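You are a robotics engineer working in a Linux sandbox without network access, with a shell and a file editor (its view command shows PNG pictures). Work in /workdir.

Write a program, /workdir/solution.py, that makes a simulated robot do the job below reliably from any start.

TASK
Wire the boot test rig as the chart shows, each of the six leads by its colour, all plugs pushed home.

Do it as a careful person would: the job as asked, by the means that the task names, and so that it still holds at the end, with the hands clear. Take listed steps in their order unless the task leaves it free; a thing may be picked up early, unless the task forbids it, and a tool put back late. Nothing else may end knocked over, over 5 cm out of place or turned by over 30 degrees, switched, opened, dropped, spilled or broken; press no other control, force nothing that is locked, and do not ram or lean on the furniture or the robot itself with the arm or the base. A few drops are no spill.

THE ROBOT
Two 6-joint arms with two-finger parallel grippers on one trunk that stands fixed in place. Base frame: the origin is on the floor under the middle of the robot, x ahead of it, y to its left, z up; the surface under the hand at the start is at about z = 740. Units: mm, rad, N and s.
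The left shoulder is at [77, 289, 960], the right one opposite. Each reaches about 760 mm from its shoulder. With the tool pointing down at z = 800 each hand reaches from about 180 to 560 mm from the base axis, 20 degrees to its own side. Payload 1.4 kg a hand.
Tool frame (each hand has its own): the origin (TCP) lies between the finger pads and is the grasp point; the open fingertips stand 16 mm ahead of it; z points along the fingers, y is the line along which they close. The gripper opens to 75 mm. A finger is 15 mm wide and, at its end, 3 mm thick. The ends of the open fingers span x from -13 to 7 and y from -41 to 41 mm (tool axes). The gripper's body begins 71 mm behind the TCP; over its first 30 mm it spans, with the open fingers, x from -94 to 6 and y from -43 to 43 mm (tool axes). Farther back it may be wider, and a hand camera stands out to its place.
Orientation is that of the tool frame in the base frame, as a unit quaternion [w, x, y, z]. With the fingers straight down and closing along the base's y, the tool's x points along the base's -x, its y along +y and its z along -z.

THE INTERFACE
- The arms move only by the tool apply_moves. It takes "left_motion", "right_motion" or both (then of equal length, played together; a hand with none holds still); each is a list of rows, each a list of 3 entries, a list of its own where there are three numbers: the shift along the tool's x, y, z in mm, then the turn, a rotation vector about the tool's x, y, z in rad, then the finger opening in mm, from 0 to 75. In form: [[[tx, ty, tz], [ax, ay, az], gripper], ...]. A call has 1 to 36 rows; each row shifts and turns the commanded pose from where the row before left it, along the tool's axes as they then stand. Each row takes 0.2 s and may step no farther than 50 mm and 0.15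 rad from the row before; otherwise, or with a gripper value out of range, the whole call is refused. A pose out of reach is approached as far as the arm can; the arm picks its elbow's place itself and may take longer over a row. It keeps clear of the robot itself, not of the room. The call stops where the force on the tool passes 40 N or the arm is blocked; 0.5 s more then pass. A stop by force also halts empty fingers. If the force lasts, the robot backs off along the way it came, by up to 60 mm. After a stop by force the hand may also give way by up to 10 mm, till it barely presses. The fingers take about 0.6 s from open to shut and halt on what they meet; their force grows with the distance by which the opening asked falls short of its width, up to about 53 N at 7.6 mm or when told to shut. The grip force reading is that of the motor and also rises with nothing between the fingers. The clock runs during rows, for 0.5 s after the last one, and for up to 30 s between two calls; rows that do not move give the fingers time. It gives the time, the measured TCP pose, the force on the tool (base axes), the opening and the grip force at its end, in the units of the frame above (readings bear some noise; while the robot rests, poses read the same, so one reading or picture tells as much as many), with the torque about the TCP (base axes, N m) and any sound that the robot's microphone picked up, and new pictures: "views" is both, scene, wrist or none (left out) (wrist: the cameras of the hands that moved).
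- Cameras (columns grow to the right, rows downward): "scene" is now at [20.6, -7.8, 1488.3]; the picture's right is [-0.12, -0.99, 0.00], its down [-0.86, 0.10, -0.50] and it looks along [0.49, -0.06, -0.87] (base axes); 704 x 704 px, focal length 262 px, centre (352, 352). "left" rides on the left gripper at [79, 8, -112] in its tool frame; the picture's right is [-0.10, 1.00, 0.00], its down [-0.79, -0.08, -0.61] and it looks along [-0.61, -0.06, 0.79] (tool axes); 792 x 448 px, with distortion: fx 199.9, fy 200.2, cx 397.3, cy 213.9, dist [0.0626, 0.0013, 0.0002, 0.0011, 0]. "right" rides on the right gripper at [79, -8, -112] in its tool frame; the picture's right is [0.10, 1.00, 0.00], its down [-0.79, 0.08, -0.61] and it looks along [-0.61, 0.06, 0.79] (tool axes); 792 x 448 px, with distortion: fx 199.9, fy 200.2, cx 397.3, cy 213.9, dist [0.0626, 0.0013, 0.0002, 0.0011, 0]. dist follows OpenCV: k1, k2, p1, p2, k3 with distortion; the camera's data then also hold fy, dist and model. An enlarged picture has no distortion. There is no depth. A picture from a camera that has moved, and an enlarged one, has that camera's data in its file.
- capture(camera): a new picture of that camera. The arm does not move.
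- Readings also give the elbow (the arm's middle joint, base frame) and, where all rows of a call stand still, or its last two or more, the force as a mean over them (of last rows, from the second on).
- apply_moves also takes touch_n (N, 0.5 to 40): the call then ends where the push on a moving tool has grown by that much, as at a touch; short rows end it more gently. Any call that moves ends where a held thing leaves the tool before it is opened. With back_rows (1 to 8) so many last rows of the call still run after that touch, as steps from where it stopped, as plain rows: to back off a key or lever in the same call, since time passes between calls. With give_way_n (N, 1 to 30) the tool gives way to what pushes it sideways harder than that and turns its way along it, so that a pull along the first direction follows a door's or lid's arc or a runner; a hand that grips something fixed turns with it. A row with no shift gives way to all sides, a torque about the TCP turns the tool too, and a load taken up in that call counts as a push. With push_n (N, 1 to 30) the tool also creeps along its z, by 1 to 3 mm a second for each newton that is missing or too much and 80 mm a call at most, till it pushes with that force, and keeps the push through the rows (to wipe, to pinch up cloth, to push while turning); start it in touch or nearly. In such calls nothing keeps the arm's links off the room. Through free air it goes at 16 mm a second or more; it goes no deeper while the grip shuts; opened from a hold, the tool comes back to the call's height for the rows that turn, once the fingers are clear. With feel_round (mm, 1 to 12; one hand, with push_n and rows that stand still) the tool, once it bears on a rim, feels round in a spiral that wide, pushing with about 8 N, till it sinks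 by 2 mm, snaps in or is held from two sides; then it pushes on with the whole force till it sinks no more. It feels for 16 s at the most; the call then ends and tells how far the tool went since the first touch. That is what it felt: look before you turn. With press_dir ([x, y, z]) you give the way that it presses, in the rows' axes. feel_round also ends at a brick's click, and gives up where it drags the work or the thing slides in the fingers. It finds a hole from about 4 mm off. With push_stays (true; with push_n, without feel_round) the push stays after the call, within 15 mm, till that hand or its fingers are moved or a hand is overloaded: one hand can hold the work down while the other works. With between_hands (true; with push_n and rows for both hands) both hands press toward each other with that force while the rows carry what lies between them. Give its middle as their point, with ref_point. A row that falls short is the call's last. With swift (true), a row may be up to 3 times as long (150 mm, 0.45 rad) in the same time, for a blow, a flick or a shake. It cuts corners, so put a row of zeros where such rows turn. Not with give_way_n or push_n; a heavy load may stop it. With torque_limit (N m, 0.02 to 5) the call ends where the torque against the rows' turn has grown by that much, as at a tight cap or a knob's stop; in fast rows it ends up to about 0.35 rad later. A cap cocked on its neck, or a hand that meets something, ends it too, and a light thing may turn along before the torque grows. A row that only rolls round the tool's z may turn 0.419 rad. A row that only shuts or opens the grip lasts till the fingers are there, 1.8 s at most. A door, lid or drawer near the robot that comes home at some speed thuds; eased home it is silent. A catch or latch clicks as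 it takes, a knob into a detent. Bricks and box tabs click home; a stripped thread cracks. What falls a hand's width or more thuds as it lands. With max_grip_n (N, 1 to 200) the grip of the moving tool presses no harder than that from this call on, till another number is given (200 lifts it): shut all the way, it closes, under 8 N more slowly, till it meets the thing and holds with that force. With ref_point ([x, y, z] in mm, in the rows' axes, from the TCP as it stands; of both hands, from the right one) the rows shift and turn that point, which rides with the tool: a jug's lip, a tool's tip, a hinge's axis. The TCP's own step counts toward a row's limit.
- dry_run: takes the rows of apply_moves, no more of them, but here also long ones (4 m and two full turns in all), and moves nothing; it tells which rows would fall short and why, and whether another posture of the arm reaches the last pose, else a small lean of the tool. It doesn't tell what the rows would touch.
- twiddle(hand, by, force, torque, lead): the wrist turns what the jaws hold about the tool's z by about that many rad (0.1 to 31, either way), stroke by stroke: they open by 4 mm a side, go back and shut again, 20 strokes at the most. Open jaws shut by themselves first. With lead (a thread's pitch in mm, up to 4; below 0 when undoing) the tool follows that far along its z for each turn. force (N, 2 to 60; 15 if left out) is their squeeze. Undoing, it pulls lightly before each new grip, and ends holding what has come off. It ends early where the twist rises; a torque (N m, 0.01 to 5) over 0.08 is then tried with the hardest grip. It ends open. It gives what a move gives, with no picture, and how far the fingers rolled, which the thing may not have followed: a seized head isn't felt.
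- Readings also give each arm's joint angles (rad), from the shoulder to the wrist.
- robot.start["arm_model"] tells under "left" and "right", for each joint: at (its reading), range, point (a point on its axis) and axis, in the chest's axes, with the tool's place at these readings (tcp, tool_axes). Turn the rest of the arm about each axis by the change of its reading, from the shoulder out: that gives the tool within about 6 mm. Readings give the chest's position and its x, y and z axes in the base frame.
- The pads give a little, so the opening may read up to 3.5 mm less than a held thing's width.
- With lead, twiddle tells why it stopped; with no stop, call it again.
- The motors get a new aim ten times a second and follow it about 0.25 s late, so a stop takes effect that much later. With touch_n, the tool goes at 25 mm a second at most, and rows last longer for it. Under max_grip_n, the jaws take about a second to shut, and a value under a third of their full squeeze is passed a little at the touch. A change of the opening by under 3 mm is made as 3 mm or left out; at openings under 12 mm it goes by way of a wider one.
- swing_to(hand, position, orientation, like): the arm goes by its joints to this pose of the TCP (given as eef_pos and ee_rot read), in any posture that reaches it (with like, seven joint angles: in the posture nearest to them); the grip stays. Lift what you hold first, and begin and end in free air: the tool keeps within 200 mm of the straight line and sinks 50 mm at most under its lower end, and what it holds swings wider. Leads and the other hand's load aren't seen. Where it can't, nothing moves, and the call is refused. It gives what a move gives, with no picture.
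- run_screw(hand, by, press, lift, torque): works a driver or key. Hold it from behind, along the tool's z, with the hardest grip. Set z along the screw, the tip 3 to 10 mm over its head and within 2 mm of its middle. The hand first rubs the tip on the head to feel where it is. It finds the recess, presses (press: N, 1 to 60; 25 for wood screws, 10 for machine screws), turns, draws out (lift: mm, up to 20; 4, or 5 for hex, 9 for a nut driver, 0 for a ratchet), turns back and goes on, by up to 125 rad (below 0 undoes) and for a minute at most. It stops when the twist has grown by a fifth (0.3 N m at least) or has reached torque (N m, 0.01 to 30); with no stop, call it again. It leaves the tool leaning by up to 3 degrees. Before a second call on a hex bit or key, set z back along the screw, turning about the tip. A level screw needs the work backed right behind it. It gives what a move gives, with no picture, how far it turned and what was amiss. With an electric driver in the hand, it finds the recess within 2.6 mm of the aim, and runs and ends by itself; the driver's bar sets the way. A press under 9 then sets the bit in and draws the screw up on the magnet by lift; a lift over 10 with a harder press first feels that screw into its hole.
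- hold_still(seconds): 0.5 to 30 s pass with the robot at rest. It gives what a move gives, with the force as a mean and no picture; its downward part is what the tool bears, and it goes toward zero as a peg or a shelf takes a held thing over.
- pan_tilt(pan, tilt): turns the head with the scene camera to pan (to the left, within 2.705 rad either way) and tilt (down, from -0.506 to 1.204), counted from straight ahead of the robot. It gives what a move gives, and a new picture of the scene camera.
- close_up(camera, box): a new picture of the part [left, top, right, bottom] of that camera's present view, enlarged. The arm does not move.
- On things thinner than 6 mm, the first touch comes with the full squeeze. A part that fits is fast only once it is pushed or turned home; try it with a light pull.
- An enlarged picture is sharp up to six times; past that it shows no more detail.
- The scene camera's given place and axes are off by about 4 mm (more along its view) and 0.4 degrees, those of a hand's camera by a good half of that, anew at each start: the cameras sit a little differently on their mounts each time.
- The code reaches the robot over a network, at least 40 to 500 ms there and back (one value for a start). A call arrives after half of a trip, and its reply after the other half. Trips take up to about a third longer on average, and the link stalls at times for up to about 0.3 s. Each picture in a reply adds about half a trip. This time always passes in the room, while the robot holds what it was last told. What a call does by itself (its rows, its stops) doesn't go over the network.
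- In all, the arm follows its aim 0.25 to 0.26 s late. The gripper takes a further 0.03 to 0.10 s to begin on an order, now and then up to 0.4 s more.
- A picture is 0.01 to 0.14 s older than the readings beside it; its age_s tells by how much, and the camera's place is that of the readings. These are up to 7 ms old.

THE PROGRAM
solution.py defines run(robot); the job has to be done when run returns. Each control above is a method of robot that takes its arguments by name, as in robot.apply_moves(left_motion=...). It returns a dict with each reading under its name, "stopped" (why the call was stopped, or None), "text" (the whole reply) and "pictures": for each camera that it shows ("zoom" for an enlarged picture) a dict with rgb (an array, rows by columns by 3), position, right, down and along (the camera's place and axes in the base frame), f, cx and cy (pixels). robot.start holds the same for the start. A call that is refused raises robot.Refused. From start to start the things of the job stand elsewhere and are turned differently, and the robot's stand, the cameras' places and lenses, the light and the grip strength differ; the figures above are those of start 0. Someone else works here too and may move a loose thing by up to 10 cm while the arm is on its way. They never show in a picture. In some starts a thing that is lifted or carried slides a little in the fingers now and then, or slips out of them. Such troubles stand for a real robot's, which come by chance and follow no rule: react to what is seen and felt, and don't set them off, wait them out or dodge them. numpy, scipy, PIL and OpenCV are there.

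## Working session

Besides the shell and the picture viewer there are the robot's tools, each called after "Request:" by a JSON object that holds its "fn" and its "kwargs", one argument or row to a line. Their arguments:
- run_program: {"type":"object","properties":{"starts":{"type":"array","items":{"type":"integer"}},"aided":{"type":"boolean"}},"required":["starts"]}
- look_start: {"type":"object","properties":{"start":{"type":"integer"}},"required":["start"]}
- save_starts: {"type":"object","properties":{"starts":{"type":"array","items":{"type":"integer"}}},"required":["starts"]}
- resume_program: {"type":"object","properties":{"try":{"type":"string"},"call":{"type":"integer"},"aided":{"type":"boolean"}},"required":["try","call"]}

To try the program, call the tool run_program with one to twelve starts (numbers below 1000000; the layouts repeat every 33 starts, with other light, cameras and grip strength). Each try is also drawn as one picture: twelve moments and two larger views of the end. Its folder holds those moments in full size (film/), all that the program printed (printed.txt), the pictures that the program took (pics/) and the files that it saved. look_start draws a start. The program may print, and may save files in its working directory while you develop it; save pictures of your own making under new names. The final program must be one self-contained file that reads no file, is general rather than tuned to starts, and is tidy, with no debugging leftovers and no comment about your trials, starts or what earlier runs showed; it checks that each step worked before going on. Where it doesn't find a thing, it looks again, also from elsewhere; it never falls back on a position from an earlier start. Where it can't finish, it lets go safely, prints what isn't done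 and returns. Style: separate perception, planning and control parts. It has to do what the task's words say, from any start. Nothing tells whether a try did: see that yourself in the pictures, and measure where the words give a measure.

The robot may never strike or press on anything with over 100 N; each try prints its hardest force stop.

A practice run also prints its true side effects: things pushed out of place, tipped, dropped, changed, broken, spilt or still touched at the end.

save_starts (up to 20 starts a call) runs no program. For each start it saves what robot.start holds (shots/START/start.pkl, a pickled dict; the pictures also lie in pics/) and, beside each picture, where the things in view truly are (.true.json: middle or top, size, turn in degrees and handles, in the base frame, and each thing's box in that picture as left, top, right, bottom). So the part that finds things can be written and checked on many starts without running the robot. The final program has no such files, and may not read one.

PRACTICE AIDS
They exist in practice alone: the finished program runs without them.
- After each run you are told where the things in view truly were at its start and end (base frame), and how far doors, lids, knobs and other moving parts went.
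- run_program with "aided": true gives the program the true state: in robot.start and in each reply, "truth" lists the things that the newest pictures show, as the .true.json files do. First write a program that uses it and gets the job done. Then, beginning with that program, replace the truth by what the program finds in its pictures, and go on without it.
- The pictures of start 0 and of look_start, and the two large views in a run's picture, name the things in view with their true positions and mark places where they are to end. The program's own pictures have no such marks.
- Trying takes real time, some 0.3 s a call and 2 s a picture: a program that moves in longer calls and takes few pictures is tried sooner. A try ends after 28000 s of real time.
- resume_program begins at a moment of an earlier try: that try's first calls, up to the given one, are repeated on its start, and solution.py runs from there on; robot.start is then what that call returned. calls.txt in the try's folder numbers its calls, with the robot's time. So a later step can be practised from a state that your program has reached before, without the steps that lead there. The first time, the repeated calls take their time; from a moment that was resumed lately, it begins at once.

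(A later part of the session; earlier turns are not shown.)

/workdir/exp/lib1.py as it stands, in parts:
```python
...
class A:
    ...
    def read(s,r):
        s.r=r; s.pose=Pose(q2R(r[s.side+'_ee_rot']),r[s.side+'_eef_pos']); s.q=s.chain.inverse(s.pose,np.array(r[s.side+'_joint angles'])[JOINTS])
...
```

```bash
cd /workdir && cat src/e_arm.py
```

```text
# ----------------------------------------------------------------- control

JOINTS = [0, 1, 3, 4, 5, 6]


class Chain:
    """Forward and inverse kinematics of one arm, in the base frame."""

    def __init__(self, model, chest):
        self.zero = np.array(model["at"])[JOINTS]
        self.limits = np.array(model["range"])[JOINTS]
        self.points = chest.apply(np.array(model["point"])[JOINTS])
        self.axes = unit(np.array(model["axis"])[JOINTS]) @ chest.R.T
        self.tool = chest @ Pose(nearest_rotation(np.array(model["tool_axes"]).T), model["tcp"])

    def frames(self, q):
        """The tool's pose, and a point on each joint's axis with that axis."""
        link, points, axes = Pose(), [], []
        for point, axis, rotation in zip(self.points, self.axes, turn(self.axes * (q - self.zero)[:, None])):
            points.append(link.apply(point))
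            axes.append(link.R @ axis)
            link = link @ Pose(rotation, point - rotation @ point)
        return link @ self.tool, np.array(points), np.array(axes)

    def forward(self, q):
        return self.frames(q)[0]

    def jacobian(self, q):
        pose, points, axes = self.frames(q)
        return pose, np.vstack([np.cross(axes, pose.p - points).T, axes.T])

    def inverse(self, target, q):
        """The joint angles near q that give this pose, or None."""
        for _ in range(40):
            pose, jacobian = self.jacobian(q)
            step = np.linalg.lstsq(jacobian, pose.to(target), rcond=None)[0]
            size = np.abs(step).max()
            q = q + step * min(1.0, 0.4 / max(size, 1e-9))
            if size < 1e-6:
                return q
        return None

    def margin(self, q):
        """How far the joints are from their limits and the elbow from being straight."""
        return min((q - self.limits[:, 0]).min(), (self.limits[:, 1] - q).min(), q[2] - 0.45)


class Halted(Exception):
    """A move was stopped, or cannot be made."""


def hand_axes(yaw, tilt):
    """Fingers down, leaning forward by `tilt`, the hand facing along `yaw`."""
    return turn(EZ * yaw) @ turn(-EY * tilt) @ np.diag([-1.0, 1.0, -1.0])


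class Arm:
    """One arm, steered by its joints.

    The joints are soft and stick, so each aim leads its joint by the slack of
    the way it goes. Poses are true ones, in the rig frame: the error of the
    readings comes from the hand camera.
    """

    STIFFNESS = np.array([80.0, 80.0, 80.0, 10.0, 10.0, 10.0]) * 1000
    SLACK = np.array([6.0, 23.0, 13.0, 15.0, 11.0, 11.0]) / 1000
    FREE_ROOM, LOADED_ROOM = 0.9 * SLACK, np.maximum(SLACK, 0.025)
    RUN_UP = np.array([16.0, 16.0, 22.0, 26.0, 22.0, 18.0]) / 1000
    PLAY = np.array([2.0, 0.0, 0.0, 0.0, 0.0, 0.0]) / 1000
    FLEX = np.array([0.12, 0.055, 0.02, 0.08, 0.1, 0.1])
    GENTLE, FIRM = 22.0, 200.0

    def __init__(self, robot, side):
        start = robot.start
        chest = Pose(nearest_rotation(np.array(start["chest axes"]).T), start["chest position"])
        self.robot, self.side = robot, side
        self.chain = Chain(start["arm_model"][side], chest)
        self.rig = Pose()
        self.error = np.zeros(6)
        self.slack = np.array([-self.SLACK, self.SLACK])
        self.snapped = self.adrift = False
        self.partner = None
        self._read(start)
        self.aim = self.q
        self.opening, self.squeeze = min(self.width, 75.0), self.FIRM

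    def _read(self, reply):
        w, x, y, z = reply[self.side + "_ee_rot"]
        self.reading = Pose(Rotation.from_quat([x, y, z, w]).as_matrix(), reply[self.side + "_eef_pos"])
        joints = np.array(reply[self.side + "_joint angles"])[JOINTS]
        exact = self.chain.inverse(self.reading, joints)
        self.q = joints if exact is None else exact
        self.width = reply[self.side + "_width"]
        self.snapped |= any(line.startswith("heard") and "snap" in line for line in reply["text"].splitlines())
        self.reply = reply

    def _give(self, lead):
        """How far the links stay behind the motors when the aim leads by this much."""
        return self.PLAY * np.tanh(lead / 0.002) + self.FLEX * np.clip(lead, -2 * self.SLACK, 2 * self.SLACK)

    @property
    def joints(self):
        return self.q + self.error - self._give(self.aim - self.q)

    @property
    def pose(self):
        return self.rig.inv() @ self.chain.forward(self.joints)

    def seen_at(self, pose):
        """Takes this as the hand's true pose."""
        joints = self.chain.inverse(self.rig @ pose, self.joints)
        if joints is not None:
            self.error += joints - self.joints

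    def solve(self, pose, near=None):
        joints = self.chain.inverse(self.rig @ pose, self.joints if near is None else near)
        if joints is None or self.chain.margin(joints - self.error) < 0:
            raise Halted("out of reach")
        return joints

    def path(self, poses, step):
        """The joints along straight lines through these poses, `step` mm apart and slowing at the end."""
        path, here = [self.joints], self.pose
        for there in poses:
            move = here.to(there)
            length = max(np.linalg.norm(move[:3]), np.linalg.norm(move[3:]) * 330, 1e-3)
            left = [n * step for n in (0.5, 0.2, 0.06) if n * step < length * 0.7] if there is poses[-1] else []
            far = left.pop(0) if left else 0.0
            left = [*np.linspace(length, far, math.ceil((length - far) / step) + 1)[1:], *left] + [0.0] * (far > 0)
            for share in 1 - np.array(left) / length:
                path.append(self.solve(here.moved(share * move[:3], share * move[3:]), path[-1]))
            here = there

    def _aim_for(self, joints, way, torque=0.0):
        lead = np.where(way > 0, self.slack[1], self.slack[0])
        lead = np.where(way == 0, self.slack.mean(0), lead) + torque / self.STIFFNESS
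        return joints - self.error + self._give(lead) + lead

    def _learn(self, way, rate, room):
        """Takes the lead that is left over as the slack of the way each joint went, within `room` of the usual."""
        seen = np.clip(self.aim - self.q, way * self.SLACK - room, way * self.SLACK + room)
        for joint in () if self.adrift else np.flatnonzero(way):
            slack = self.slack[int(way[joint] > 0)]
            slack[joint] += rate * (seen[joint] - slack[joint])

    def _call(self, control, **arguments):
        """A stop sets the aims of both arms to about where they then are."""
        self._read(control(**arguments))
        if self.reply["stopped"]:
            self.partner._read(self.reply)
            for arm in (self, self.partner):
                arm.aim, arm.adrift = arm.q, True
            raise Halted(self.reply["stopped"])

    def _play(self, aims, rest, picture=False, limit=None):
        """Runs through these aims, a row each where the step allows, and rests."""
        rows, last, here = [], self.aim, self.chain.forward(self.aim)
        for aim in aims:
            step = here.to(self.chain.forward(aim))
            parts = math.ceil(max(np.linalg.norm(step[:3]) / 44, np.linalg.norm(step[3:]) / 0.13, 1))
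            for part in np.linspace(last, aim, parts + 1)[1:]:
                there = self.chain.forward(part)
                step = here.inv() @ there
                rows.append([step.p.tolist(), turn_of(step.R).tolist(), self.opening])
                here = there
            last = aim
        rows += [[[0, 0, 0], [0, 0, 0], self.opening]] * rest
        for first in range(0, len(rows), 36):
            arguments = {self.side + "_motion": rows[first:first + 36], "max_grip_n": self.squeeze}
            if picture and first + 36 >= len(rows):
                arguments["views"] = "wrist"
            if limit:
                arguments["touch_n"] = limit
            self._call(self.robot.apply_moves, **arguments)
        self.aim = last

    def move(self, *poses, step=40.0, picture=False, free=True, limit=None):
        """Goes along straight lines through these poses.

        `free` says that it ends in free air; with `limit` it stops at a resistance of that many N.
        """
        path = self.path(poses, step)
        way, turned, aims = np.sign(self.aim - self.q - self.slack.mean(0)), path[0].copy(), []
        for before, joints in zip(path, path[1:]):
            back = (joints - before) * way < -0.0003
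            way, turned = np.where(back, -way, way), np.where(back, before, turned)
            aims.append(self._aim_for(joints, way))
        self._play(aims, 3, picture, limit)
        if free:
            self._learn(way * (np.abs(path[-1] - turned) > self.RUN_UP), 0.3, self.FREE_ROOM)

    def _way_along(self, goal, lead_in):
        """The joints at the goal, and how far each travels over the lead-in."""
        end = self.solve(goal)
        travel = end - self.solve(goal.moved(-lead_in), end)
        return end, np.where(travel < -0.002, -1, 1) * np.maximum(np.abs(travel), self.RUN_UP)

    def ease_in(self, goal, lead_in, rate):
        """Backs off and comes up to the goal with every joint sliding, and learns from where it ends."""
        end, travel = self._way_along(goal, lead_in)
        way, start = np.sign(travel), end - travel
        aims = [self._aim_for(start, np.sign(start - self.joints))] * 2
        aims += [self._aim_for(start + share * travel, way) for share in (0.1, 0.4, 0.7, 1.0)]
        self._play(aims, 3, picture=True)
        self._learn(way, rate, self.LOADED_ROOM)

    def push(self, goal, lead_in, point, force, picture=False):
        """Holds the hand at the goal, pressing along the lead-in at this point of the tool."""
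        end, travel = self._way_along(goal, lead_in)
        pose, jacobian = self.chain.jacobian(end)
        force = self.rig.R @ unit(lead_in) * force
        torque = jacobian.T @ np.r_[force, np.cross(pose.R @ point, force)]
        aim = self._aim_for(end, np.sign(travel), torque)
        self._play(np.linspace(self.aim, aim, 4)[1:], 2, picture)

    def relax(self):
        """Stays where it is and presses on nothing."""
        self._play(np.linspace(self.aim, self._aim_for(self.joints, np.zeros(6)), 4)[1:], 1)

    def grip(self, opening, squeeze=FIRM):
        self.opening, self.squeeze = float(opening), squeeze
        self._play([], 3)

    def release(self, opening):
        """Opens the fingers, and forgets the part of the slack that was a cable's pull."""
        usual = np.array([-self.SLACK, self.SLACK])
        self.slack = np.clip(self.slack, usual - self.FREE_ROOM, usual + self.FREE_ROOM)
        self.grip(opening)

    def swing(self, aim):
        """Goes to this aim by the joints. Unlike rows, which only tell steps, that makes the aim known again."""
        pose = self.chain.forward(aim)
        x, y, z, w = Rotation.from_matrix(pose.R).as_quat()
        self._call(self.robot.swing_to, hand=self.side, position=pose.p.tolist(), orientation=[w, x, y, z],
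                   like=np.insert(aim, 2, 0.0).tolist())
        self.aim, self.adrift = aim, False
```

```bash
cd /workdir && cat src/h_plan.py
```

```text
# ---------------------------------------------------------------- planning

# low and high corner of the rig, the board on it, the chart, the wall and the cabinet
FURNITURE = np.array([
    ((0, -380, 0), (BOX_DEPTH, 380, BOX_HEIGHT)),
    ((35, -200, 0), (BOX_DEPTH, -40, 62)),
    ((165, -400, 0), (400, 400, 500)),
    ((-600, 485, -100), (400, 700, 700)),
    ((-145, -900, -100), (400, -490, 205)),
], float)

# balls round the open hand and its camera, between its fingers, and round a plug: x, y, z and radius
HAND_BALLS = np.array([(x, side * y, z, radius) for side in (-1, 1) for x, y, z, radius in (
    (-8, 16, 13, 3), (2, 16, 13, 3), (-7, 18, -2, 5), (1, 18, -2, 5), (-7, 20, -20, 8), (1, 20, -20, 8),
    (-6, 24, -42, 15), (-10, 28, -82, 18), (-45, 28, -86, 18), (-80, 28, -86, 18),
    (79, 8, -112, 30), (40, 0, -115, 32), (0, 0, -140, 42), (40, 0, -170, 42), (20, 0, -240, 50))], float)
GAP_BALLS = np.array([(-3, 0, -8, 9), (-3, 0, -24, 9)], float)
PLUG_BALLS = np.array([(-26, 0, 0, 7), (-15, 0, 0, 7), (-4, 0, 0, 7), (7, 0, 0, 2), (14, 0, 0, 2)], float)


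def clearance(balls, poses, boxes):
    """The least gap between the balls, at any of these poses, and the boxes."""
    middles = np.vstack([pose.apply(balls[:, :3]) for pose in poses])[:, None]
    low, high = np.reshape(boxes, (-1, 2, 3)).transpose(1, 0, 2)
    gaps = np.linalg.norm(np.maximum(np.maximum(low - middles, middles - high), 0), axis=-1)
    return (gaps.min(1, initial=np.inf) - np.tile(balls[:, 3], len(poses))).min()


def swept(poses):
    """These poses, and others some mm apart between them."""
    between = [poses[0]]
    for there in poses[1:]:
        here = between[-1]
        move = here.to(there)
        shares = np.linspace(0, 1, math.ceil(np.linalg.norm(move[:3]) / 6) + 1)[1:]
        between += [here.moved(share * move[:3], share * move[3:]) for share in shares]
    return between


def seated_box(socket):
    return socket_place(socket) + ((-40, -7, -7), (0, 7, 7))


def others_than(lead):
    return [other for other in LEADS if other is not lead]


def cubes(points):
    return [(point - 2, point + 2) for point in points]


@dataclass(eq=False)
class Step:
    """A hand takes a plug to a socket or, with no socket, drags a part of a lead to a better place."""
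    cost: float
    hand: Hand
    plug: Plug
    grasp: Pose
    goal: Pose
    retreat: np.ndarray
    socket: str = None


class Planner:
    """Chooses the next step from what lies on the table.

    `setbacks` are the steps that have put no plug in a socket so far.
    """

    def __init__(self, hands, survey, taken, setbacks):
        self.hands, self.survey, self.taken, self.setbacks = hands, survey, taken, setbacks
        self.seated = [seated_box(name) for name in taken] + cubes(p for cord in survey.cords for p in cord[:7])
        self.cords = cubes(point for cord in survey.cords for point in cord)
        self.free = {lead: [name for name in lead.sockets if name not in taken] for lead in LEADS}
        self.found = {lead: [plug for plug in survey.plugs if plug.lead is lead] for lead in LEADS}
        self.plugs = [plug for lead in LEADS for plug in self.found[lead][:len(self.free[lead])]]
        self.reached = {}

    def reaches(self, hand, poses):
        """Whether the hand gets through these poses with some room in its joints."""
        arm = hand.arm
        try:
            path = arm.path(poses, 90.0)
        except Halted:
            return False
        return min(arm.chain.margin(joints - arm.error) for joints in path) > 0.14

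    def feasible(self, step):
        start, end = step.plug.pose @ step.grasp, step.goal @ step.grasp
        low = way_up(start, step.retreat) if step.socket else way_across(start, end, step.retreat)
        there = [*way_down(start), start]
        near = swept([there[-2], start, *low])
        if clearance(HAND_BALLS, near, FURNITURE) < 4 or clearance(HAND_BALLS, near, self.seated) < 1:
            return False
        if clearance(GAP_BALLS, [start], self.cords) < 1:
            return False
        carried = [pose @ step.grasp.inv() for pose in swept(low)]
        if step.plug.score and clearance(PLUG_BALLS, carried, self.seated) < 0:
            return False
        key = (step.hand, step.plug, step.grasp)
        if key not in self.reached:
            self.reached[key] = self.reaches(step.hand, there)
        onward = [low[-1].moved(30 * EZ), end.moved((-25, 0, 30)), end] if step.socket else []
        return self.reached[key] and self.reaches(step.hand, [*there, *low, *onward, end.moved(90 * EZ)])

    def retreat(self, plug):
        """The shortest pull backward that frees the plug from under other plugs and cables, and its cost."""
        shape, side = plug.lead.shape, plug.lead.shape.width / 2
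        by_pin = sum(self.survey.clutter(plug.pose, (-6, shape.pin + 8), ys, others_than(plug.lead))
                     for ys in ((side, side + 5), (-side - 5, -side)))
        for way in (30, 45) if by_pin > 12 else (0, 15, 30, 45):
            retreat = -way * plug.pose.R[:, 0]
            if clearance(PLUG_BALLS, swept(way_up(plug.pose, retreat)), self.seated + self.cords) > 5:
                return retreat, 0.01 * way
        return retreat, 3.0

    def hindrance(self, plug):
        """How badly other things lie where the fingers go down, or over the plug."""
        survey, side, others = self.survey, plug.lead.shape.width / 2, others_than(plug.lead)
        beside = sum(survey.clutter(plug.pose, (-25, -3), ys, leads) for gap, leads in ((2, others), (6, [plug.lead]))
                     for ys in ((side + gap, side + 10), (-side - 10, -side - gap)))
        right, middle, left = (survey.clutter(plug.pose, (-27, -5), ys, others)
                               for ys in ((-side - 2, -3), (-3, 3), (3, side + 2)))
        over = max((middle - 2) / 6, (max(left, right) - 25) / 25)
        return np.clip((beside - 8) / 25, 0, 3) + 8 * np.clip(over, 0, 1)

    def covers(self, lead):
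        """How many other plugs this lead will lie near once it is wired."""
        ends = np.array([SOCKETS[name] for name in lead.sockets])
        half, angle = np.ptp(ends) / 2, np.linspace(0, math.pi, 40)
        loop = np.c_[-38 - (134 - 0.45 * half) * np.sin(angle) ** 0.7, ends.mean() + half * np.cos(angle)]
        return sum(np.linalg.norm(loop - plug.pose.apply(MIDDLE)[:2], axis=1).min() < 28
                   for plug in self.plugs if plug.lead is not lead)

    def blocks(self, plug, socket):
        """About how many other plugs will be hard to take once this one is in the socket."""
        behind = socket_place(socket) + ((-58, -16, -7), (-38, 16, 2))
        return sum(weight for weight, box in ((0.6, seated_box(socket)), (0.5, behind))
                   for other in self.plugs if other is not plug
                   and min(clearance(HAND_BALLS, [other.pose @ grasp_of(other.lead.shape, 0.52)], box),
                           clearance(PLUG_BALLS, [other.pose.moved(28 * EZ)], box)) < 7)

    def sockets_for(self, plug):
        """The free sockets of its lead, each with the cost of crossing the other plug's way."""
        free = self.free[plug.lead]
        mates = [other for other in self.found[plug.lead] if other is not plug]
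        if len(free) < 2 or not mates:
            return [(name, 0.0) for name in free]
        left = plug.pose.p[1] > mates[0].pose.p[1]
        return [(free[0], 0.0 if left else 3.0), (free[1], 3.0 if left else 0.0)]

    def strains(self, lead, start, goal, length):
        """Whether a move from start to goal may pull at a seated plug of the lead, with this length between."""
        anchors = [socket_place(name) for name in lead.sockets if name in self.taken]
        return any(np.linalg.norm(goal - anchor) > max(np.linalg.norm(start - anchor), length) for anchor in anchors)

    def places_for(self, plug, socket):
        """Spots in front of the socket to set the plug down on, each with its cost."""
        lead, others = plug.lead, others_than(plug.lead)
        places = []
        for x in (-75, -105, -135):
            for share in (1.0, 0.7, 0.4):
                y = np.clip(plug.pose.p[1] + share * (SOCKETS[socket] - plug.pose.p[1]), -370, 370)
                for rest in (0.0, 0.3, 0.6):
                    place = Pose(turn(EZ * rest * plug.pose.yaw), (x, y, plug.pose.p[2]))
                    move = plug.pose.to(place)
                    if np.linalg.norm(move / np.repeat([25, 0.5], 3)) < 1 or self.strains(lead, plug.pose.p, place.p, 230):
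                        continue
                    clutter = self.survey.clutter(place, (-30, 10), (-20, 20), others)
                    places.append((min(clutter / 80, 2) + 1.5 * abs(place.yaw) + 0.8 * (1 - share) - 0.004 * x, place))
        return places

    def steps(self, cost, plug, goals, socket=None):
        """The ways to take this plug to one of the goals, with the costs of hand, grasp and setbacks added."""
        shape, middle = plug.lead.shape, plug.pose.apply(MIDDLE)
        retreat, caught = self.retreat(plug)
        cost += caught + self.hindrance(plug)
        if socket:
            grasps = [(0.0, grasp_of(shape, 0.52)), (0.5, grasp_of(shape, 0.3)), (1.5, grasp_of(shape, 0.7))]
        else:
            grasps = [(0.0, grasp_of(shape, tilt, backwards)) for tilt in (0.3, 0.0) for backwards in (False, True)]
        for hand in self.hands:
            for extra, grasp in grasps:
                for earlier in self.setbacks:
                    if earlier.plug.lead is plug.lead:
                        again = (np.linalg.norm(earlier.plug.pose.apply(MIDDLE) - middle) < 15
                                 and bool(earlier.socket) == bool(socket))
                        alike = earlier.hand is hand and np.allclose(earlier.grasp.R, grasp.R)
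                        extra += (0.4 if socket else 0.9) + again * (1.2 + alike)
                for spot, goal in goals:
                    across = hand.arm.rig.apply((goal.p + middle) / 2)[1] * (1 if hand.arm.side == "right" else -1)
                    total = cost + extra + spot + 0.006 * max(across + 40, 0)
                    yield Step(total, hand, plug, grasp, goal, retreat, socket)

    def pulls(self, stretch, way, length):
        """Places about this way to draw a stretch of cable to, which has this length left to its other plug."""
        middle = stretch.pose.apply(MIDDLE)
        for aside in (0.0, 0.5, -0.5, 1.0, -1.0):
            goal = np.clip(middle + 55 * turn(EZ * aside) @ unit(way), (-220, -350, 0), (-80, 350, 10))
            if np.linalg.norm(goal - middle) > 25 and not self.strains(stretch.lead, middle, goal, length):
                yield abs(aside), stretch.pose.moved(goal - middle)

    def cable_steps(self, plug):
        """Pulls at its cable that draw this plug into the open."""
        for stretch, length in self.survey.cable_behind(plug):
            if length < LEAD_LENGTH - 140:
                pulls = self.pulls(stretch, stretch.pose.apply(MIDDLE) - plug.pose.p, 0.92 * (LEAD_LENGTH - length))
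                gains = [(np.linalg.norm(goal.apply(MIDDLE) - plug.pose.p) - length, goal) for _, goal in pulls]
                yield from self.steps(10 + 0.02 * length, stretch,
                                      [(-0.06 * gain, goal) for gain, goal in gains if gain > 10])

    def groping_steps(self, lead):
        """Pulls at any part of a lead that shows, toward the open table."""
        anchors = [socket_place(name) for name in lead.sockets if name in self.taken]
        for stretch in self.survey.cable_of(lead):
            middle = stretch.pose.apply(MIDDLE)
            way = np.array([-150, SOCKETS[self.free[lead][0]], middle[2]]) - middle
            if np.linalg.norm(way) > 25 and all(np.linalg.norm(middle - anchor) > 120 for anchor in anchors):
                yield from self.steps(14 - 0.005 * np.linalg.norm(way), stretch, list(self.pulls(stretch, way, 0)))

    def steps_for(self, plug):
        lead = plug.lead
        begun = len(self.free[lead]) < 2
        cost = 1.0 * self.covers(lead) - 1.5 * begun + 8 * max(0.78 - plug.score, 0) + 4 * (plug not in self.plugs)
        for socket, crossing in self.sockets_for(plug):
            goal = Pose(None, socket_place(socket))
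            way = cost + crossing + 0.008 * np.linalg.norm(goal.p - plug.pose.p)
            yield from self.steps(way + 4 * self.blocks(plug, socket), plug, [(0.0, goal)], socket)
            if crossing or plug not in self.plugs:
                continue
            places = self.places_for(plug, socket)
            for extra, back in ((4.5, Pose()), (5.5, Pose(None, -17 * EX))):
                part = Plug(lead, plug.pose @ back, plug.score)
                yield from self.steps(way + extra, part, [(spot, place @ back) for spot, place in places])
        if plug in self.plugs and plug.score > Survey.SURE:
            yield from self.cable_steps(plug)

    def next_step(self, last_resort=False):
        """The cheapest step that can be made, or None; the last resort is dear steps and pulls at any cable."""
        steps = []
        for lead in LEADS:
            if self.free[lead]:
                steps += [step for plug in self.found[lead] for step in self.steps_for(plug)]
                steps += self.groping_steps(lead) if last_resort else ()
        dearest = 26.0 if last_resort else 17.0
        steps = sorted((step for step in steps if step.cost < dearest), key=lambda step: step.cost)
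        return next(filter(self.feasible, steps), None)


class Job:
    """Wires the rig plug by plug, looking at the table anew before each step, and then checks every plug."""

    def __init__(self, robot):
        self.troubles = (Failed, Halted, robot.Refused, ValueError)
        self.head = Head(robot)
        self.hands = left, right = [Hand(robot, side) for side in ("left", "right")]
        left.arm.partner, right.arm.partner = right.arm, left.arm
        self.taken, self.home, self.pressed, self.setbacks = set(), set(), set(), []

    def attempt(self, hand, action, *arguments):
        """The result of the hand's action; after any trouble the hand lets go, and the result is None."""
        try:
            return action(*arguments)
        except self.troubles as trouble:
            print(f"The {hand.arm.side} hand stops: {trouble}.")
        for recover in (hand.give_up, hand.park):
            try:
                recover()
            except self.troubles as trouble:
                print(f"The {hand.arm.side} hand doesn't get clear: {trouble}.")
        return None

    def clear_view(self):
        for hand in self.hands:
            away = np.linalg.norm(hand.arm.reading.p - hand.parking.p) > 70
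            if away or hand.arm.adrift:
                self.attempt(hand, hand.park)

    def hand_at(self, socket):
        on_left = self.head.rig.apply(socket_place(socket))[1] > 0
        return self.hands[0 if on_left else 1]

    def begin(self):
        self.clear_view()
        if not self.head.find_rig():
            return False
        for hand in self.hands:
            hand.arm.rig, hand.wrist.rig_map = self.head.rig, self.head.rig_map
        return True

    def choose(self):
        """The next step, by the head camera or else by a closer look with a hand's."""
        survey = Survey(self.head.table_views(), self.taken)
        planner = Planner(self.hands, survey, self.taken, self.setbacks)
        step = planner.next_step()
        for socket in SOCKETS:
            if step is None and socket not in self.taken:
                hand = self.hand_at(socket)
                view = self.attempt(hand, hand.overlook, SOCKETS[socket])
                self.clear_view()
                if view is not None:
                    step = Planner(self.hands, Survey([view], self.taken), self.taken, self.setbacks).next_step()
        return step or planner.next_step(last_resort=True)

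    def carry_out(self, step):
        hand, socket = step.hand, step.socket
        if socket is None:
            hand.drag(step.plug.lead, step.plug.pose @ step.grasp, step.goal @ step.grasp, step.retreat)
            return
        hand.pick(step.plug, step.grasp, step.retreat)
        hand.plug_in(socket_place(socket))
        self.taken.add(socket)
        self.judge(socket, hand.see_seated(socket_place(socket)))

    def judge(self, socket, pose):
        """Notes whether the plug's body lies against its socket; one that was pressed twice gets more allowance."""
        self.home.discard(socket)
        if pose is not None and pose.p[0] > (-0.9 if socket in self.pressed else -0.6):
            self.home.add(socket)

    def secure(self, socket):
        """Looks at the plug in this socket, and pushes it again till it is home; False if that was needed."""
        lead, hand, place = LEAD_OF[socket], self.hand_at(socket), socket_place(socket)
        for round_ in range(5):
            pose = self.attempt(hand, hand.visit, lead, place)
            self.judge(socket, pose)
            if socket in self.home or pose is None or round_ == 4:
                break
            self.attempt(hand, hand.press_again, pose, place, round_ % 2 == 1)
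            self.pressed.add(socket)
            self.clear_view()
        if pose is None:
            self.clear_view()
            plugs = Survey(self.head.table_views(), self.taken).plugs
            loose = sum(plug.lead is lead and plug.score > Survey.SURE for plug in plugs)
            if loose > sum(name not in self.taken for name in lead.sockets):
                self.taken.discard(socket)
        return round_ == 0 and socket in self.taken

    def wire(self):
        while len(self.taken) < len(SOCKETS) and len(self.setbacks) < 25:
            self.clear_view()
            step = self.choose()
            if step is None:
                return
            self.attempt(step.hand, self.carry_out, step)
            if step.socket in self.taken - self.home:
                self.clear_view()
                self.secure(step.socket)
            if step.socket not in self.taken:
                self.setbacks.append(step)

    def inspect(self):
        """Checks every plug; True if none had to be touched or was gone."""
        untouched = True
        for hand in self.hands:
            self.clear_view()
            for socket in SOCKETS:
                if socket in self.taken and self.hand_at(socket) is hand:
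                    untouched &= self.secure(socket)
        self.clear_view()
        return untouched


def run(robot):
    job = Job(robot)
    if job.begin():
        for _ in range(3):
            job.wire()
            if job.inspect():
                break
    else:
        print("The rig doesn't show.")
    missing = [name for name in SOCKETS if name not in job.home]
    print("Not seen to be home: " + ", ".join(missing) if missing else "All twelve plugs are home.")
```

```bash
cd /workdir && cat src/f_eyes.py exp/dev.py src/a_base.py
```

```text
def enlarge(robot, camera, view, points):
    """A new, enlarged picture of the part of this view that holds the points."""
    pixels = view.project(points)
    low, high = pixels.min(0), pixels.max(0)
    size = np.clip(high - low, [view.size[0] / 6, 40], view.size)
    low = np.clip((low + high - size) / 2, 0, view.size - size)
    box = [int(n) for n in (*low, *(low + size))]
    picture = robot.close_up(camera=camera, box=box)["pictures"]["zoom"]
    return View(picture, view.pose @ view.reading.inv())


class Head:
    """The head camera, which stays still once it has found the rig."""

    def __init__(self, robot):
        self.robot = robot
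        self.view = self.rig = self.rig_map = None

    def find_rig(self):
        """Looks for the rig, from several angles if need be; False if it isn't seen."""
        for pan, tilt in ((0.0, 1.05), (0.3, 0.95), (-0.3, 0.95), (0.0, 0.8)):
            self.robot.pan_tilt(pan=pan, tilt=tilt)
            self.view = View(self.robot.capture(camera="scene")["pictures"]["scene"])
            rough = find_rig(self.view)
            if rough is None:
                continue
            self.view.pose = rough.inv() @ self.view.reading
            views = [self.zoom(corners((-15, BOX_DEPTH), (y - 115, y + 115), (0, BOX_HEIGHT)))
                     for y in (-290, -97, 97, 290)]
            found = fit_rig(views, rough)
            if found is not None:
                self.view.pose = views[0].pose
                self.rig = Pose(turn(EZ * found.yaw), (*found.p[:2], TABLE_Z))
                self.rig_map = RigMap(views)
                return True
        return False

    def zoom(self, points):
        return enlarge(self.robot, "scene", self.view, points)

    def table_views(self):
        return [self.zoom(corners((TABLE_FRONT, 50), ys, (0,)))
                for ys in ((TABLE_RIGHT, 15), (-15, TABLE_LEFT))]


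class Wrist:
    """The camera on a hand. Each look at the rig tells the arm where it truly is."""

    def __init__(self, arm):
        self.arm = arm
        self.mount = arm.reading.inv() @ View(arm.robot.start["pictures"][arm.side]).reading
        self.rig_map = self.located_at = None

    def _own_shadow(self, view):
        """The part of the picture that the gripper hides."""
        half = self.arm.width / 2
        outline = [(0, half + 5, 20), (10, half + 24, -45), (18, 48, -62), (45, 40, -105)]
        outline += [(x, -y, z) for x, y, z in outline[::-1]]
        mask = np.zeros(view.rgb.shape[:2], np.uint8)
        cv2.fillPoly(mask, [view.project(outline, self.mount).astype(np.int32)], 1)
        return mask > 0

    def knows(self, joints):
        """Whether the last fix of the arm's place was made near this posture."""
        return self.located_at is not None and np.abs(joints - self.located_at).max() < 0.25

    def look(self):
        """The present view, and whether the rig shows in it."""
        arm = self.arm
        pictures = arm.reply.get("pictures") or {}
        if arm.side not in pictures:
            pictures = arm.robot.capture(camera=arm.side)["pictures"]
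        view = View(pictures[arm.side])
        view.pose = arm.pose @ self.mount
        hidden = self._own_shadow(view)
        located = (self.knows(arm.joints) and self.rig_map.locate(view, hidden, sure=True)
                   or self.rig_map.locate(view, hidden))
        if located:
            arm.seen_at(view.pose @ self.mount.inv())
            self.located_at = arm.joints
        return view, located

    def zoom(self, view, points):
        return enlarge(self.arm.robot, self.arm.side, view, points)

import pickle, functools
np.set_printoptions(precision=2,suppress=True,linewidth=200)
LOG=[]; OUT=open('trace.txt','w')
def say(*a): print(*a,file=OUT,flush=True)
def pp(P): return (P.R,P.p)
def keep(tag,**kw): LOG.append(dict(kw,tag=tag))
def keepview(tag,v,**kw):
    d=dict(vars(v),pose=pp(v.pose),reading=pp(v.reading)); d['rgb']=cv2.imencode('.jpg',v.rgb,[cv2.IMWRITE_JPEG_QUALITY,97,cv2.IMWRITE_JPEG_SAMPLING_FACTOR,cv2.IMWRITE_JPEG_SAMPLING_FACTOR_444])[1]
    keep(tag,view=d,**kw)
def dump(): pickle.dump(LOG,open('log.pkl','wb'))
def hook(cls,name):
    def deco(f):
        old=getattr(cls,name); setattr(cls,name,lambda self,*a,**k:f(old,self,*a,**k))
    return deco
SH={BANANA:'banana',BARREL:'barrel',JACK:'jack',USB:'usb'}
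@hook(Wrist,'look')
def _(old,w,*A,**K):
    a=w.arm; before=a.pose; v,ok=old(w,*A,**K); d=before.to(a.pose)
    say(f'    look#{len(LOG)} t={a.reply["time_s"]} ok={ok} p={a.pose.p} corr={d[:3]} {np.degrees(d[3:])} w={a.width}')
    keepview('look',v,ok=ok,side=a.side,tool=pp(a.pose),width=a.width,mount=pp(w.mount),q=a.q,aim=a.aim,joints=a.joints,slack=a.slack.copy()); return v,ok
@hook(EdgeFit,'find')
def _(old,e,expected,*A,**K):
    r=old(e,expected,*A,**K); d=expected.inv()@r[0]
    say(f'    fit#{len(LOG)} {SH[e.shape]} m={r[1]:.2f} p={r[0].p} d={d.p} {np.degrees(turn_of(d.R))}')
    keepview('fit',e.view,shape=SH[e.shape],expected=pp(expected),found=pp(r[0]),match=r[1],args=A,jaws=e.jaws and (pp(e.jaws[0]),e.jaws[1])); return r
@hook(Head,'find_rig')
def _(old,h):
    r=old(h)
    if r: keepview('scene',h.view,rig=pp(h.rig),faces=h.rig_map.faces)
    return r
@hook(Survey,'__init__')
def _(old,s,views,*A,**K):
    n=len(LOG)
    for v in views: keepview('table',v)
    old(s,views,*A,**K); say(f'survey#{n}',' '.join(f'{p.lead.name[:3]}({p.pose.p[0]:.0f},{p.pose.p[1]:.0f},{math.degrees(p.pose.yaw):.0f};{p.score:.2f})' for p in s.plugs))
@hook(Arm,'push')
def _(old,a,goal,lead_in,point,force,*A,**K):
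    try: old(a,goal,lead_in,point,force,*A,**K)
    finally:
        d=goal.to(a.pose); say(f'    push {force} tip={a.pose.apply(point)} rot={np.degrees(d[3:])} f={a.reply[a.side+"_wrist_force"]}')
@hook(Arm,'_read')
def _(old,a,r):
    old(a,r); h=[l for l in r['text'].splitlines() if l.startswith('heard')]
    if h or r['stopped']: say('    !!',a.side,r['time_s'],h,r['stopped'])
@hook(Arm,'ease_in')
def _(old,a,goal,*A,**K):
    r=old(a,goal,*A,**K); keep('ease',goal=pp(goal),side=a.side); a.goal=goal; return r
@hook(Hand,'_enter')
def _(old,h,socket,*A,**K):
    look=h.wrist.look
    def spy(*A,**K):
        r=look(*A,**K); say('      tip err',h._tip()-socket,np.degrees(h.arm.goal.to(h.arm.pose)[3:])); return r
    h.wrist.look=spy
    try: return old(h,socket,*A,**K)
    finally: del h.wrist.look
@hook(Arm,'move')
def _(old,a,*P,**K):
    try: old(a,*P,**K)
    finally:
        if K.get('free') is False: say('      mv',a.pose.p-P[-1].p,a.reply[a.side+'_wrist_force'],'lead',(a.aim-a.q)*1000)
import traceback
@hook(Job,'carry_out')
def _(old,j,s):
    say(f'== {s.plug.lead.name} at {s.plug.pose.p[:2]} yaw {math.degrees(s.plug.pose.yaw):.0f} sc {s.plug.score:.2f} {s.hand.arm.side} cost {s.cost:.2f} tilt {math.degrees(math.acos(-s.grasp.R[2,2])):.0f} back {s.grasp.R[0,0]>0} ->',s.socket or (s.goal.p,round(math.degrees(s.goal.yaw))))
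    old(j,s)
@hook(Job,'attempt')
def _(old,j,hand,action,*A):
    if action.__name__ in('press_again','overlook'): say('==',action.__name__,A[1:] or A)
    def f(*A):
        try: return action(*A)
        except Exception as e: say('  FAILED',repr(e),'' if isinstance(e,(Failed,Halted)) else traceback.format_exc()); raise
    return old(j,hand,f,*A)
@hook(Job,'inspect')
def _(old,j): say('== inspect'); dump(); return old(j)
@hook(Hand,'_shut_at')
def _(old,h,goal,*A):
    old(h,goal,*A); say('    shut',(h.arm.pose.p-goal.p),h.arm.width,h.arm.reply[h.arm.side+'_wrist_force'])
_run=run
def run(robot):
    try: _run(robot)
    finally: dump()
"""Wire the boot test rig: six leads, twelve plugs.

Parts: geometry, the rig and its plugs, perception, control, planning.
Most places are given in the rig frame: the origin lies on the table under the
middle of the rig's front, x points into the rig, y to the left and z up (mm).
"""
import math
from dataclasses import dataclass

import cv2
import numpy as np
from scipy import ndimage
from scipy.optimize import least_squares
from scipy.spatial import ConvexHull
from scipy.spatial.transform import Rotation

# ---------------------------------------------------------------- geometry

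EX, EY, EZ = np.eye(3)


def turn(vector):
    return Rotation.from_rotvec(vector).as_matrix()


def turn_of(matrix):
    return Rotation.from_matrix(matrix).as_rotvec()


def unit(vector):
    return vector / np.linalg.norm(vector, axis=-1, keepdims=True)


def wrap(angle):
    return (angle + math.pi) % (2 * math.pi) - math.pi


class Pose:
    """A frame: its axes are the columns of R and its origin is p."""

    def __init__(self, R=None, p=None):
        self.R = np.eye(3) if R is None else np.array(R, float)
        self.p = np.zeros(3) if p is None else np.array(p, float)

    def __matmul__(self, other):
        return Pose(self.R @ other.R, self.R @ other.p + self.p)

    def inv(self):
        return Pose(self.R.T, -self.R.T @ self.p)

    def apply(self, points):
        return np.asarray(points, float) @ self.R.T + self.p

    def moved(self, shift=(0, 0, 0), rotation=(0, 0, 0)):
        """Shifted, and turned about its own origin, along the outer axes."""
        return Pose(turn(rotation) @ self.R, self.p + shift)

    def to(self, other):
        """The shift and the turn that `moved` needs to reach the other pose."""
        return np.r_[other.p - self.p, turn_of(other.R @ self.R.T)]

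    @property
    def yaw(self):
        return math.atan2(self.R[1, 0], self.R[0, 0])


def nearest_rotation(matrix):
    u, _, v = np.linalg.svd(matrix)
    return u @ v


# ---------------------------------------------------- the rig and its plugs

TABLE_Z = 740.0
TABLE_FRONT, TABLE_RIGHT, TABLE_LEFT = -290.0, -490.0, 470.0
BOX_DEPTH, BOX_HEIGHT = 110.0, 46.0
SOCKET_Z, SOCKET_RADIUS = 34.0, 8.6

# right edge, left edge and rough paint of each box
BOXES = [
    (250, 380, (190, 190, 185)),
    (130, 240, (215, 175, 25)),
    (-30, 120, (55, 57, 63)),
    (-200, -40, (55, 115, 200)),
    (-290, -210, (195, 55, 45)),
    (-380, -300, (135, 140, 148)),
]

SOCKETS = {
    "supply +": 340, "supply -": 290, "ammeter A": 209, "ammeter COM": 161,
    "boot IN-": 93, "boot IN+": 45, "boot OUT": -3, "fixture POWER": -68,
    "fixture DATA": -120, "fixture AUDIO": -172, "flash USB": -250, "speaker IN": -340,
}


def socket_place(name):
    return np.array([0.0, SOCKETS[name], SOCKET_Z])


class Solid:
    """A convex part: the planes of its faces, and its edges with the two faces that meet in each."""

    def __init__(self, vertices):
        hull = ConvexHull(vertices)
        self.planes = hull.equations
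        ends, faces = [], []
        for face, others in enumerate(hull.neighbors):
            for corner, other in enumerate(others):
                if other > face and self.planes[face, :3] @ self.planes[other, :3] < 0.999:
                    ends.append(hull.points[np.delete(hull.simplices[face], corner)])
                    faces.append((face, other))
        self.ends, self.faces = np.array(ends), np.array(faces)

    def edges_from(self, eye):
        """The outline and the sharp edges that face the eye."""
        facing = (self.planes @ np.r_[eye, 1] > 0)[self.faces]
        sharp = self.planes[self.faces, :3].prod(1).sum(1) < 0.6
        return self.ends[(facing[:, 0] != facing[:, 1]) | (facing.all(1) & sharp)]

    def hides(self, points, eye):
        here, slope = points @ self.planes[:, :3].T + self.planes[:, 3] + 0.05, (eye - points) @ self.planes[:, :3].T
        meet = -here / np.where(np.abs(slope) < 1e-9, 1e-9, slope)
        return np.where(slope < 0, meet, 0).max(1).clip(0) < np.where(slope >= 0, meet, 1).min(1)


def corners(xs, ys, zs):
    return np.array([(x, y, z) for x in xs for y in ys for z in zs], float)


def rod(sides, *stations):
    """The vertices of a rod along x that has these (x, radius)."""
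    angles = np.arange(sides) * 2 * math.pi / sides
    return np.array([(x, r * math.cos(a), r * math.sin(a)) for x, r in stations for a in angles])


def rounded(box, radius):
    ball = unit(np.delete(corners(*[(-1, 0, 1)] * 3), 13, 0)) * radius
    return ((box - radius * np.sign(box - box.mean(0)))[:, None] + ball).reshape(-1, 3)


class Shape:
    """A plug in its own frame: x runs along the pin from the front of the body, z is up."""

    BODY, BOOT = 28.0, 10.0

    def __init__(self, body, pin, sides):
        self.width, self.height = np.ptp(body[:, 1:], axis=0)
        self.pin, self.sides = pin[:, 0].max(), sides
        rear = -self.BODY - self.BOOT
        self.parts = [Solid(body), Solid(pin), Solid(rod(12, (-self.BODY, 4.1), (rear, 2.6)))]
        self.cord = Solid(rod(8, (rear, 1.9), (rear - 25, 3.5)))


def round_plug(radius, pin, pin_radius):
    tip = [(pin - pin_radius * (1 - math.sin(a)), pin_radius * math.cos(a)) for a in (0, 0.6, 1.2)]
    return Shape(rod(6, (0, radius), (-Shape.BODY, radius)), rod(12, (0, pin_radius), *tip), 6)


BANANA = round_plug(7.0, 16.0, 1.9)
BARREL = round_plug(7.0, 10.0, 2.75)
JACK = round_plug(5.8, 14.5, 1.75)
USB = Shape(rounded(corners((-Shape.BODY, 0), (-8, 8), (-4.5, 4.5)), 1.4),
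            np.vstack([corners((0, 7.3), (-6, 6), (-2.25, 2.25)), corners((9,), (-4.8, 4.8), (-1, 1))]), 2)
MIDDLE = -EX * Shape.BODY / 2
LEAD_LENGTH = 362.0  # from the front of one plug's body to the other's


@dataclass(eq=False)
class Lead:
    """A line of the chart; `tint` is the log of the lead's colour over the table's."""
    name: str
    shape: Shape
    sockets: tuple
    tint: tuple


LEADS = [
    Lead("red", BANANA, ("supply +", "ammeter A"), (0.2, -0.7, -0.75)),
    Lead("black", BANANA, ("supply -", "boot IN-"), (-0.75, -0.75, -0.75)),
    Lead("yellow", BANANA, ("ammeter COM", "boot IN+"), (0.38, 0.18, -0.9)),
    Lead("white", BARREL, ("boot OUT", "fixture POWER"), (0.33, 0.29, 0.24)),
    Lead("blue", USB, ("fixture DATA", "flash USB"), (-0.73, -0.33, 0.15)),
    Lead("green", JACK, ("fixture AUDIO", "speaker IN"), (-0.75, -0.05, -0.55)),
]
BLACK = LEADS[1]
LEAD_OF = {socket: lead for lead in LEADS for socket in lead.sockets}
```

```bash
cd /workdir && cat > tools/t66.py <<'E'
import re,glob,sys,numpy as np
for d in sorted(glob.glob('runs/02[45]_start*')):
    L=open(d+'/trace.txt').read().splitlines()
    out=[];side=None;n=0
    for l in L:
        if l.startswith('=='):
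            side='L' if ' left ' in l else 'R' if ' right ' in l else side; n=0
        if l.strip().startswith('mv'): n+=1
        if l.strip().startswith('shut'):
            v=[float(x) for x in re.findall(r'-?\d+\.?\d*',l)]
            out.append(f'{side}:{v[2]:.1f}/{v[-1]:.0f}/{n//2}'); n=0
    print(d,' '.join(out))
E
python3 tools/t66.py; grep -n -B8 -A1 "shut" runs/025_start39/trace.txt | head -120
```

```text
runs/024_start39 R:-0.2/4/0 R:0.4/5/0 R:-1.2/4/0 R:-3.1/1/0 R:-2.2/2/0 R:-0.4/3/0 R:-0.3/4/0 L:3.8/3/0 L:2.9/5/0 L:5.5/6/0 L:4.7/14/0 L:3.4/7/0 L:3.3/7/0 L:2.1/6/0 L:0.2/1/0 L:-3.9/1/0
runs/024_start53 L:2.6/7/0 L:1.8/7/0 L:2.7/5/0 L:2.3/3/0 L:0.1/1/0 R:-0.7/3/0 L:2.2/12/0 L:1.8/8/0 R:0.3/7/0 R:1.9/5/0 R:0.7/4/0 R:-2.0/3/0 R:-1.3/4/0 R:-1.0/6/0 R:-0.5/5/0 R:-0.8/4/0 R:0.6/5/0 R:-2.5/2/0 R:-2.4/2/0 R:-2.1/2/0
runs/024_start57 L:2.0/9/0 L:1.6/7/0 L:-1.3/1/0 L:2.7/5/0 L:2.1/5/0 R:-0.4/2/0 R:-1.6/3/0 R:-1.8/2/0 R:-0.0/4/0 R:-0.6/2/0 R:-1.5/0/0 L:2.9/15/0 L:2.2/9/0
runs/024_start59 L:1.2/6/0 L:0.8/2/0 R:4.0/8/0 R:3.5/9/0 L:1.8/8/0 L:0.4/4/0 L:1.5/7/0 L:0.9/2/0 R:2.0/6/0 L:0.2/1/0 R:2.6/6/0 R:1.9/5/0
runs/024_start60 R:-1.8/3/0 R:-1.0/4/0 L:2.5/5/0 L:1.9/6/0 L:3.0/9/0 L:2.2/5/0 L:2.9/5/0 L:1.8/6/0 R:0.1/2/0 L:3.4/15/0 L:3.1/6/0 R:1.7/3/0 R:-0.7/2/0 R:-2.4/1/0 R:-2.6/4/0 R:-2.2/3/0 R:-2.6/2/0 R:-1.6/2/0 R:-4.0/2/0
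runs/024_start64 R:2.1/5/0 R:2.0/7/0 L:-1.0/3/0 L:-1.8/4/0 R:0.9/5/0 R:-1.4/2/0 R:0.4/4/0 L:-0.7/3/0 L:-2.1/3/0 R:1.1/3/0 R:1.0/4/0 L:0.1/7/0 L:-1.0/4/0 L:-3.9/2/0
runs/024_start65 R:-1.6/8/0 R:0.1/1/0 L:2.6/7/0 L:1.5/7/0 L:2.8/5/0 L:2.0/6/0 L:2.7/5/0 R:-2.0/1/0 L:1.7/3/0 L:0.4/3/0 R:-2.4/2/0 R:-1.1/3/0
runs/024_start70 L:1.9/2/0 L:0.8/5/0 L:0.1/5/0 R:-0.9/5/0 R:-1.0/2/0 R:-2.0/2/0 R:-1.8/2/0 L:1.2/6/0 L:1.5/3/0 L:2.7/7/0 L:1.9/6/0 L:1.5/4/0 L:0.5/6/0 L:1.7/6/0
runs/024_start86 L:-0.2/6/0 L:-0.9/4/0 L:1.0/5/0 L:-0.1/9/0 L:-0.8/2/0 R:1.4/5/0 L:-0.3/6/0 L:-0.3/3/0 R:2.0/5/0 R:1.6/5/0 R:3.0/6/0 R:1.5/4/0
runs/025_start39 None:4.3/17/3 None:4.6/14/3 None:3.6/3/3 L:2.2/4/2 R:-2.8/3/1
4-    look#4 t=19.1 ok=True p=[-177.33  299.41   43.47] corr=[-0.25  0.7  -1.46] [0.1  0.49 0.16] w=29.4
5-    fit#5 banana m=0.97 p=[-156.48  297.69    6.66] d=[-3.26  0.95  0.59] [-0.02  0.27  1.67]
6-      mv [-1.6   0.47 -1.54] [0.7, 0.3, 1.7] lead [  6.82  12.43  10.54 -16.53   9.89   9.58]
7-      mv [-1.42  0.35  6.01] [-5.7, 1.4, 17.3] lead [  4.98  47.42   7.08 -39.9    6.23   6.55]
8-      mv [-3.35 -0.72 -2.19] [-0.4, 0.3, 1.7] lead [ -7.38  13.18   5.09 -13.56  -8.21 -13.12]
9-      mv [-3.29 -0.13  6.02] [-6.6, -1.3, 17.4] lead [ -6.68  50.33   7.84 -51.77  11.13 -11.59]
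10-      mv [-3.17  1.88 -1.06] [0.3, -0.3, 1.3] lead [ -3.83  19.19   1.89 -13.07   5.97  -9.62]
11-      mv [-3.44  1.51  5.82] [-9.3, 3.6, 18.0] lead [  7.17  49.68 -14.35 -54.66 -14.82  10.33]
12:    shut [-1.14  0.42  4.33] 12.9 [-8.4, 2.0, 17.0]
13-    look#6 t=37.0 ok=True p=[-177.63  298.22   47.8 ] corr=[ 0.82 -0.57 -0.22] [-0.01 -0.2  -0.07] w=12.9
--
18-    look#10 t=52.9 ok=True p=[-183.46  234.58   45.76] corr=[-0.8  -5.6  -0.99] [-0.09 -0.1  -0.02] w=27.8
19-    fit#11 banana m=0.96 p=[-162.08  237.51    5.57] d=[-2.24 -0.48 -0.49] [-0.16 -0.   -2.38]
20-      mv [-1.29  0.43 -0.2 ] [-0.1, -0.6, 2.2] lead [ -4.78  17.38   5.6  -12.74 -10.43 -10.71]
21-      mv [-1.54  1.07  6.19] [-5.4, 0.4, 14.6] lead [ -2.68  44.89  11.36 -49.99  14.01  -4.87]
22-      mv [-2.26 -0.1  -0.05] [0.6, -0.2, 2.3] lead [  3.55  19.62   3.54 -14.03   7.98   5.01]
23-      mv [-1.55 -0.63  6.25] [-7.2, 0.5, 13.7] lead [ -8.07  44.22 -12.9  -48.34 -10.47  -9.98]
24-      mv [-1.99  1.38 -1.28] [-0.3, -0.9, 1.2] lead [ -5.56  13.52   7.18 -16.09   7.12  -6.29]
25-      mv [-2.02  1.19  6.23] [-6.2, 2.1, 14.8] lead [ -3.64  47.12   5.24 -41.96  -9.5   13.65]
26:    shut [-0.97 -0.11  4.56] 12.9 [-5.7, 1.2, 14.2]
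27-    look#12 t=70.9 ok=True p=[-185.21  241.42   47.58] corr=[0.3  0.8  2.84] [ 0.14  0.65 -0.04] w=12.9
--
33-    look#17 t=90.5 ok=True p=[-135.64  123.18   46.19] corr=[ 1.17 -1.32 -2.98] [0.16 0.07 0.01] w=27.8
34-    fit#18 banana m=0.99 p=[-117.38  131.58    4.9 ] d=[-1.61 -0.19 -1.16] [-0.1   1.26 -1.07]
35-      mv [ 0.24 -0.14  1.29] [-0.4, -0.2, 1.1] lead [  6.4   20.24  11.89 -16.94  -9.07  -5.59]
36-      mv [-1.07  0.73  5.13] [-1.8, 1.8, 5.3] lead [  2.82  33.12   7.74 -27.64   3.79   9.11]
37-      mv [-2.28  1.27 -2.85] [0.5, -0.2, 1.4] lead [ -5.66  13.45   3.15  -8.67 -11.42   7.95]
38-      mv [-1.41 -0.1   4.91] [-3.8, 1.5, 4.0] lead [ -5.56  33.19 -19.34 -27.08  -6.77  -2.17]
39-      mv [-1.17  2.25 -1.73] [0.3, -1.3, 1.4] lead [-2.13 18.06 -0.63 -4.64 11.71  6.17]
40-      mv [-0.84  1.48  5.17] [-4.7, 3.4, 4.5] lead [  3.84  34.57 -23.5  -22.74   3.55  -2.37]
41:    shut [ 2.8  -1.43  3.57] 12.9 [-2.2, 1.7, 3.0]
42-    look#19 t=108.4 ok=True p=[-134.98  123.8    45.63] corr=[-0.23 -0.36  1.08] [ 0.06  0.25 -0.03] w=12.9
--
45-survey#21 red(-169,243,-4;1.04) red(-159,297,-4;1.03) bla(-133,190,16;1.04) bla(-115,132,16;1.01) yel(-34,132,-12;1.03) yel(-47,74,-12;1.02) whi(-124,-21,8;1.09) whi(-114,-79,12;1.08) blu(-81,-143,-4;1.01) blu(-84,-203,-4;1.00) gre(-92,-360,-32;1.07) gre(-60,-310,-32;1.06)
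46-== yellow at [-71.93 140.3 ] yaw -12 sc 0.00 left cost 7.76 tilt 17 back False -> (array([-125.72,  151.74,    6.06]), -12)
47-    look#23 t=124.9 ok=True p=[-90.79 151.08 133.46] corr=[0.06 5.37 2.52] [ 0.13 -0.41 -0.01] w=27.8
48-    look#24 t=128.3 ok=True p=[-94.7  145.78  43.77] corr=[-1.2   0.83 -5.78] [-0.18 -0.05  0.06] w=27.8
49-      mv [-1.9   0.82  0.34] [0.3, 0.2, 1.8] lead [  6.25  26.29   2.4  -11.15  11.09  11.02]
50-      mv [-3.74  1.96  5.34] [-2.2, 0.0, 5.8] lead [  6.21  41.69  -2.95 -23.73   9.86  11.05]
51-      mv [-4.63  1.63 -3.72] [0.8, -0.4, 1.3] lead [-4.46 22.24 -8.78 -1.67 -7.49  7.08]
52-      mv [-3.51  1.11  5.11] [-5.3, 1.7, 3.9] lead [ -3.86  37.23 -23.31 -30.38  -4.82  -4.11]
53:    shut [-1.23 -0.5   2.2 ] 2.5 [-3.1, 1.4, 4.0]
54-      mv [-1.45  1.49  0.15] [1.1, 1.0, 1.0] lead [ 5.85 26.95  0.16 -7.29  6.35 10.9 ]
--
75-chest position: [0.1, -0.1, 960.1]
76-chest axes: [[1.0, 0.0, 0.0], [0.0, 1.0, 0.0], [0.0, 0.0, 1.0]]
77-head pan, tilt: [-0.002, 1.051]
78-== green at [-125.02 -339.73] yaw -32 sc 0.00 right cost 7.76 tilt 17 back False -> (array([-171.66, -310.58,    5.02]), -32)
79-    look#25 t=156.3 ok=True p=[-141.68 -318.8   122.19] corr=[-8.7   2.51 -3.99] [-0.08  0.51  0.88] w=26.5
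80-    look#26 t=159.7 ok=True p=[-140.7  -330.19   44.8 ] corr=[ 1.39 -1.22 -2.3 ] [ 0.02 -0.2   0.05] w=26.5
81-      mv [ 0.03  0.73 -0.5 ] [-0.1, 0.0, 1.5] lead [  4.9   15.69  16.54 -20.61   9.7    6.35]
82-      mv [-0.95  0.41  0.49] [-0.4, 1.1, 2.4] lead [ -6.    19.88  15.18 -24.93   9.6  -10.57]
83:    shut [ 1.23  0.21 -2.81] 2.5 [-1.2, 0.4, 2.8]
84-      mv [-1.75 -1.29 -1.3 ] [-1.1, -1.6, 2.0] lead [  7.78  17.04   7.8  -11.98   4.57  11.93]
```

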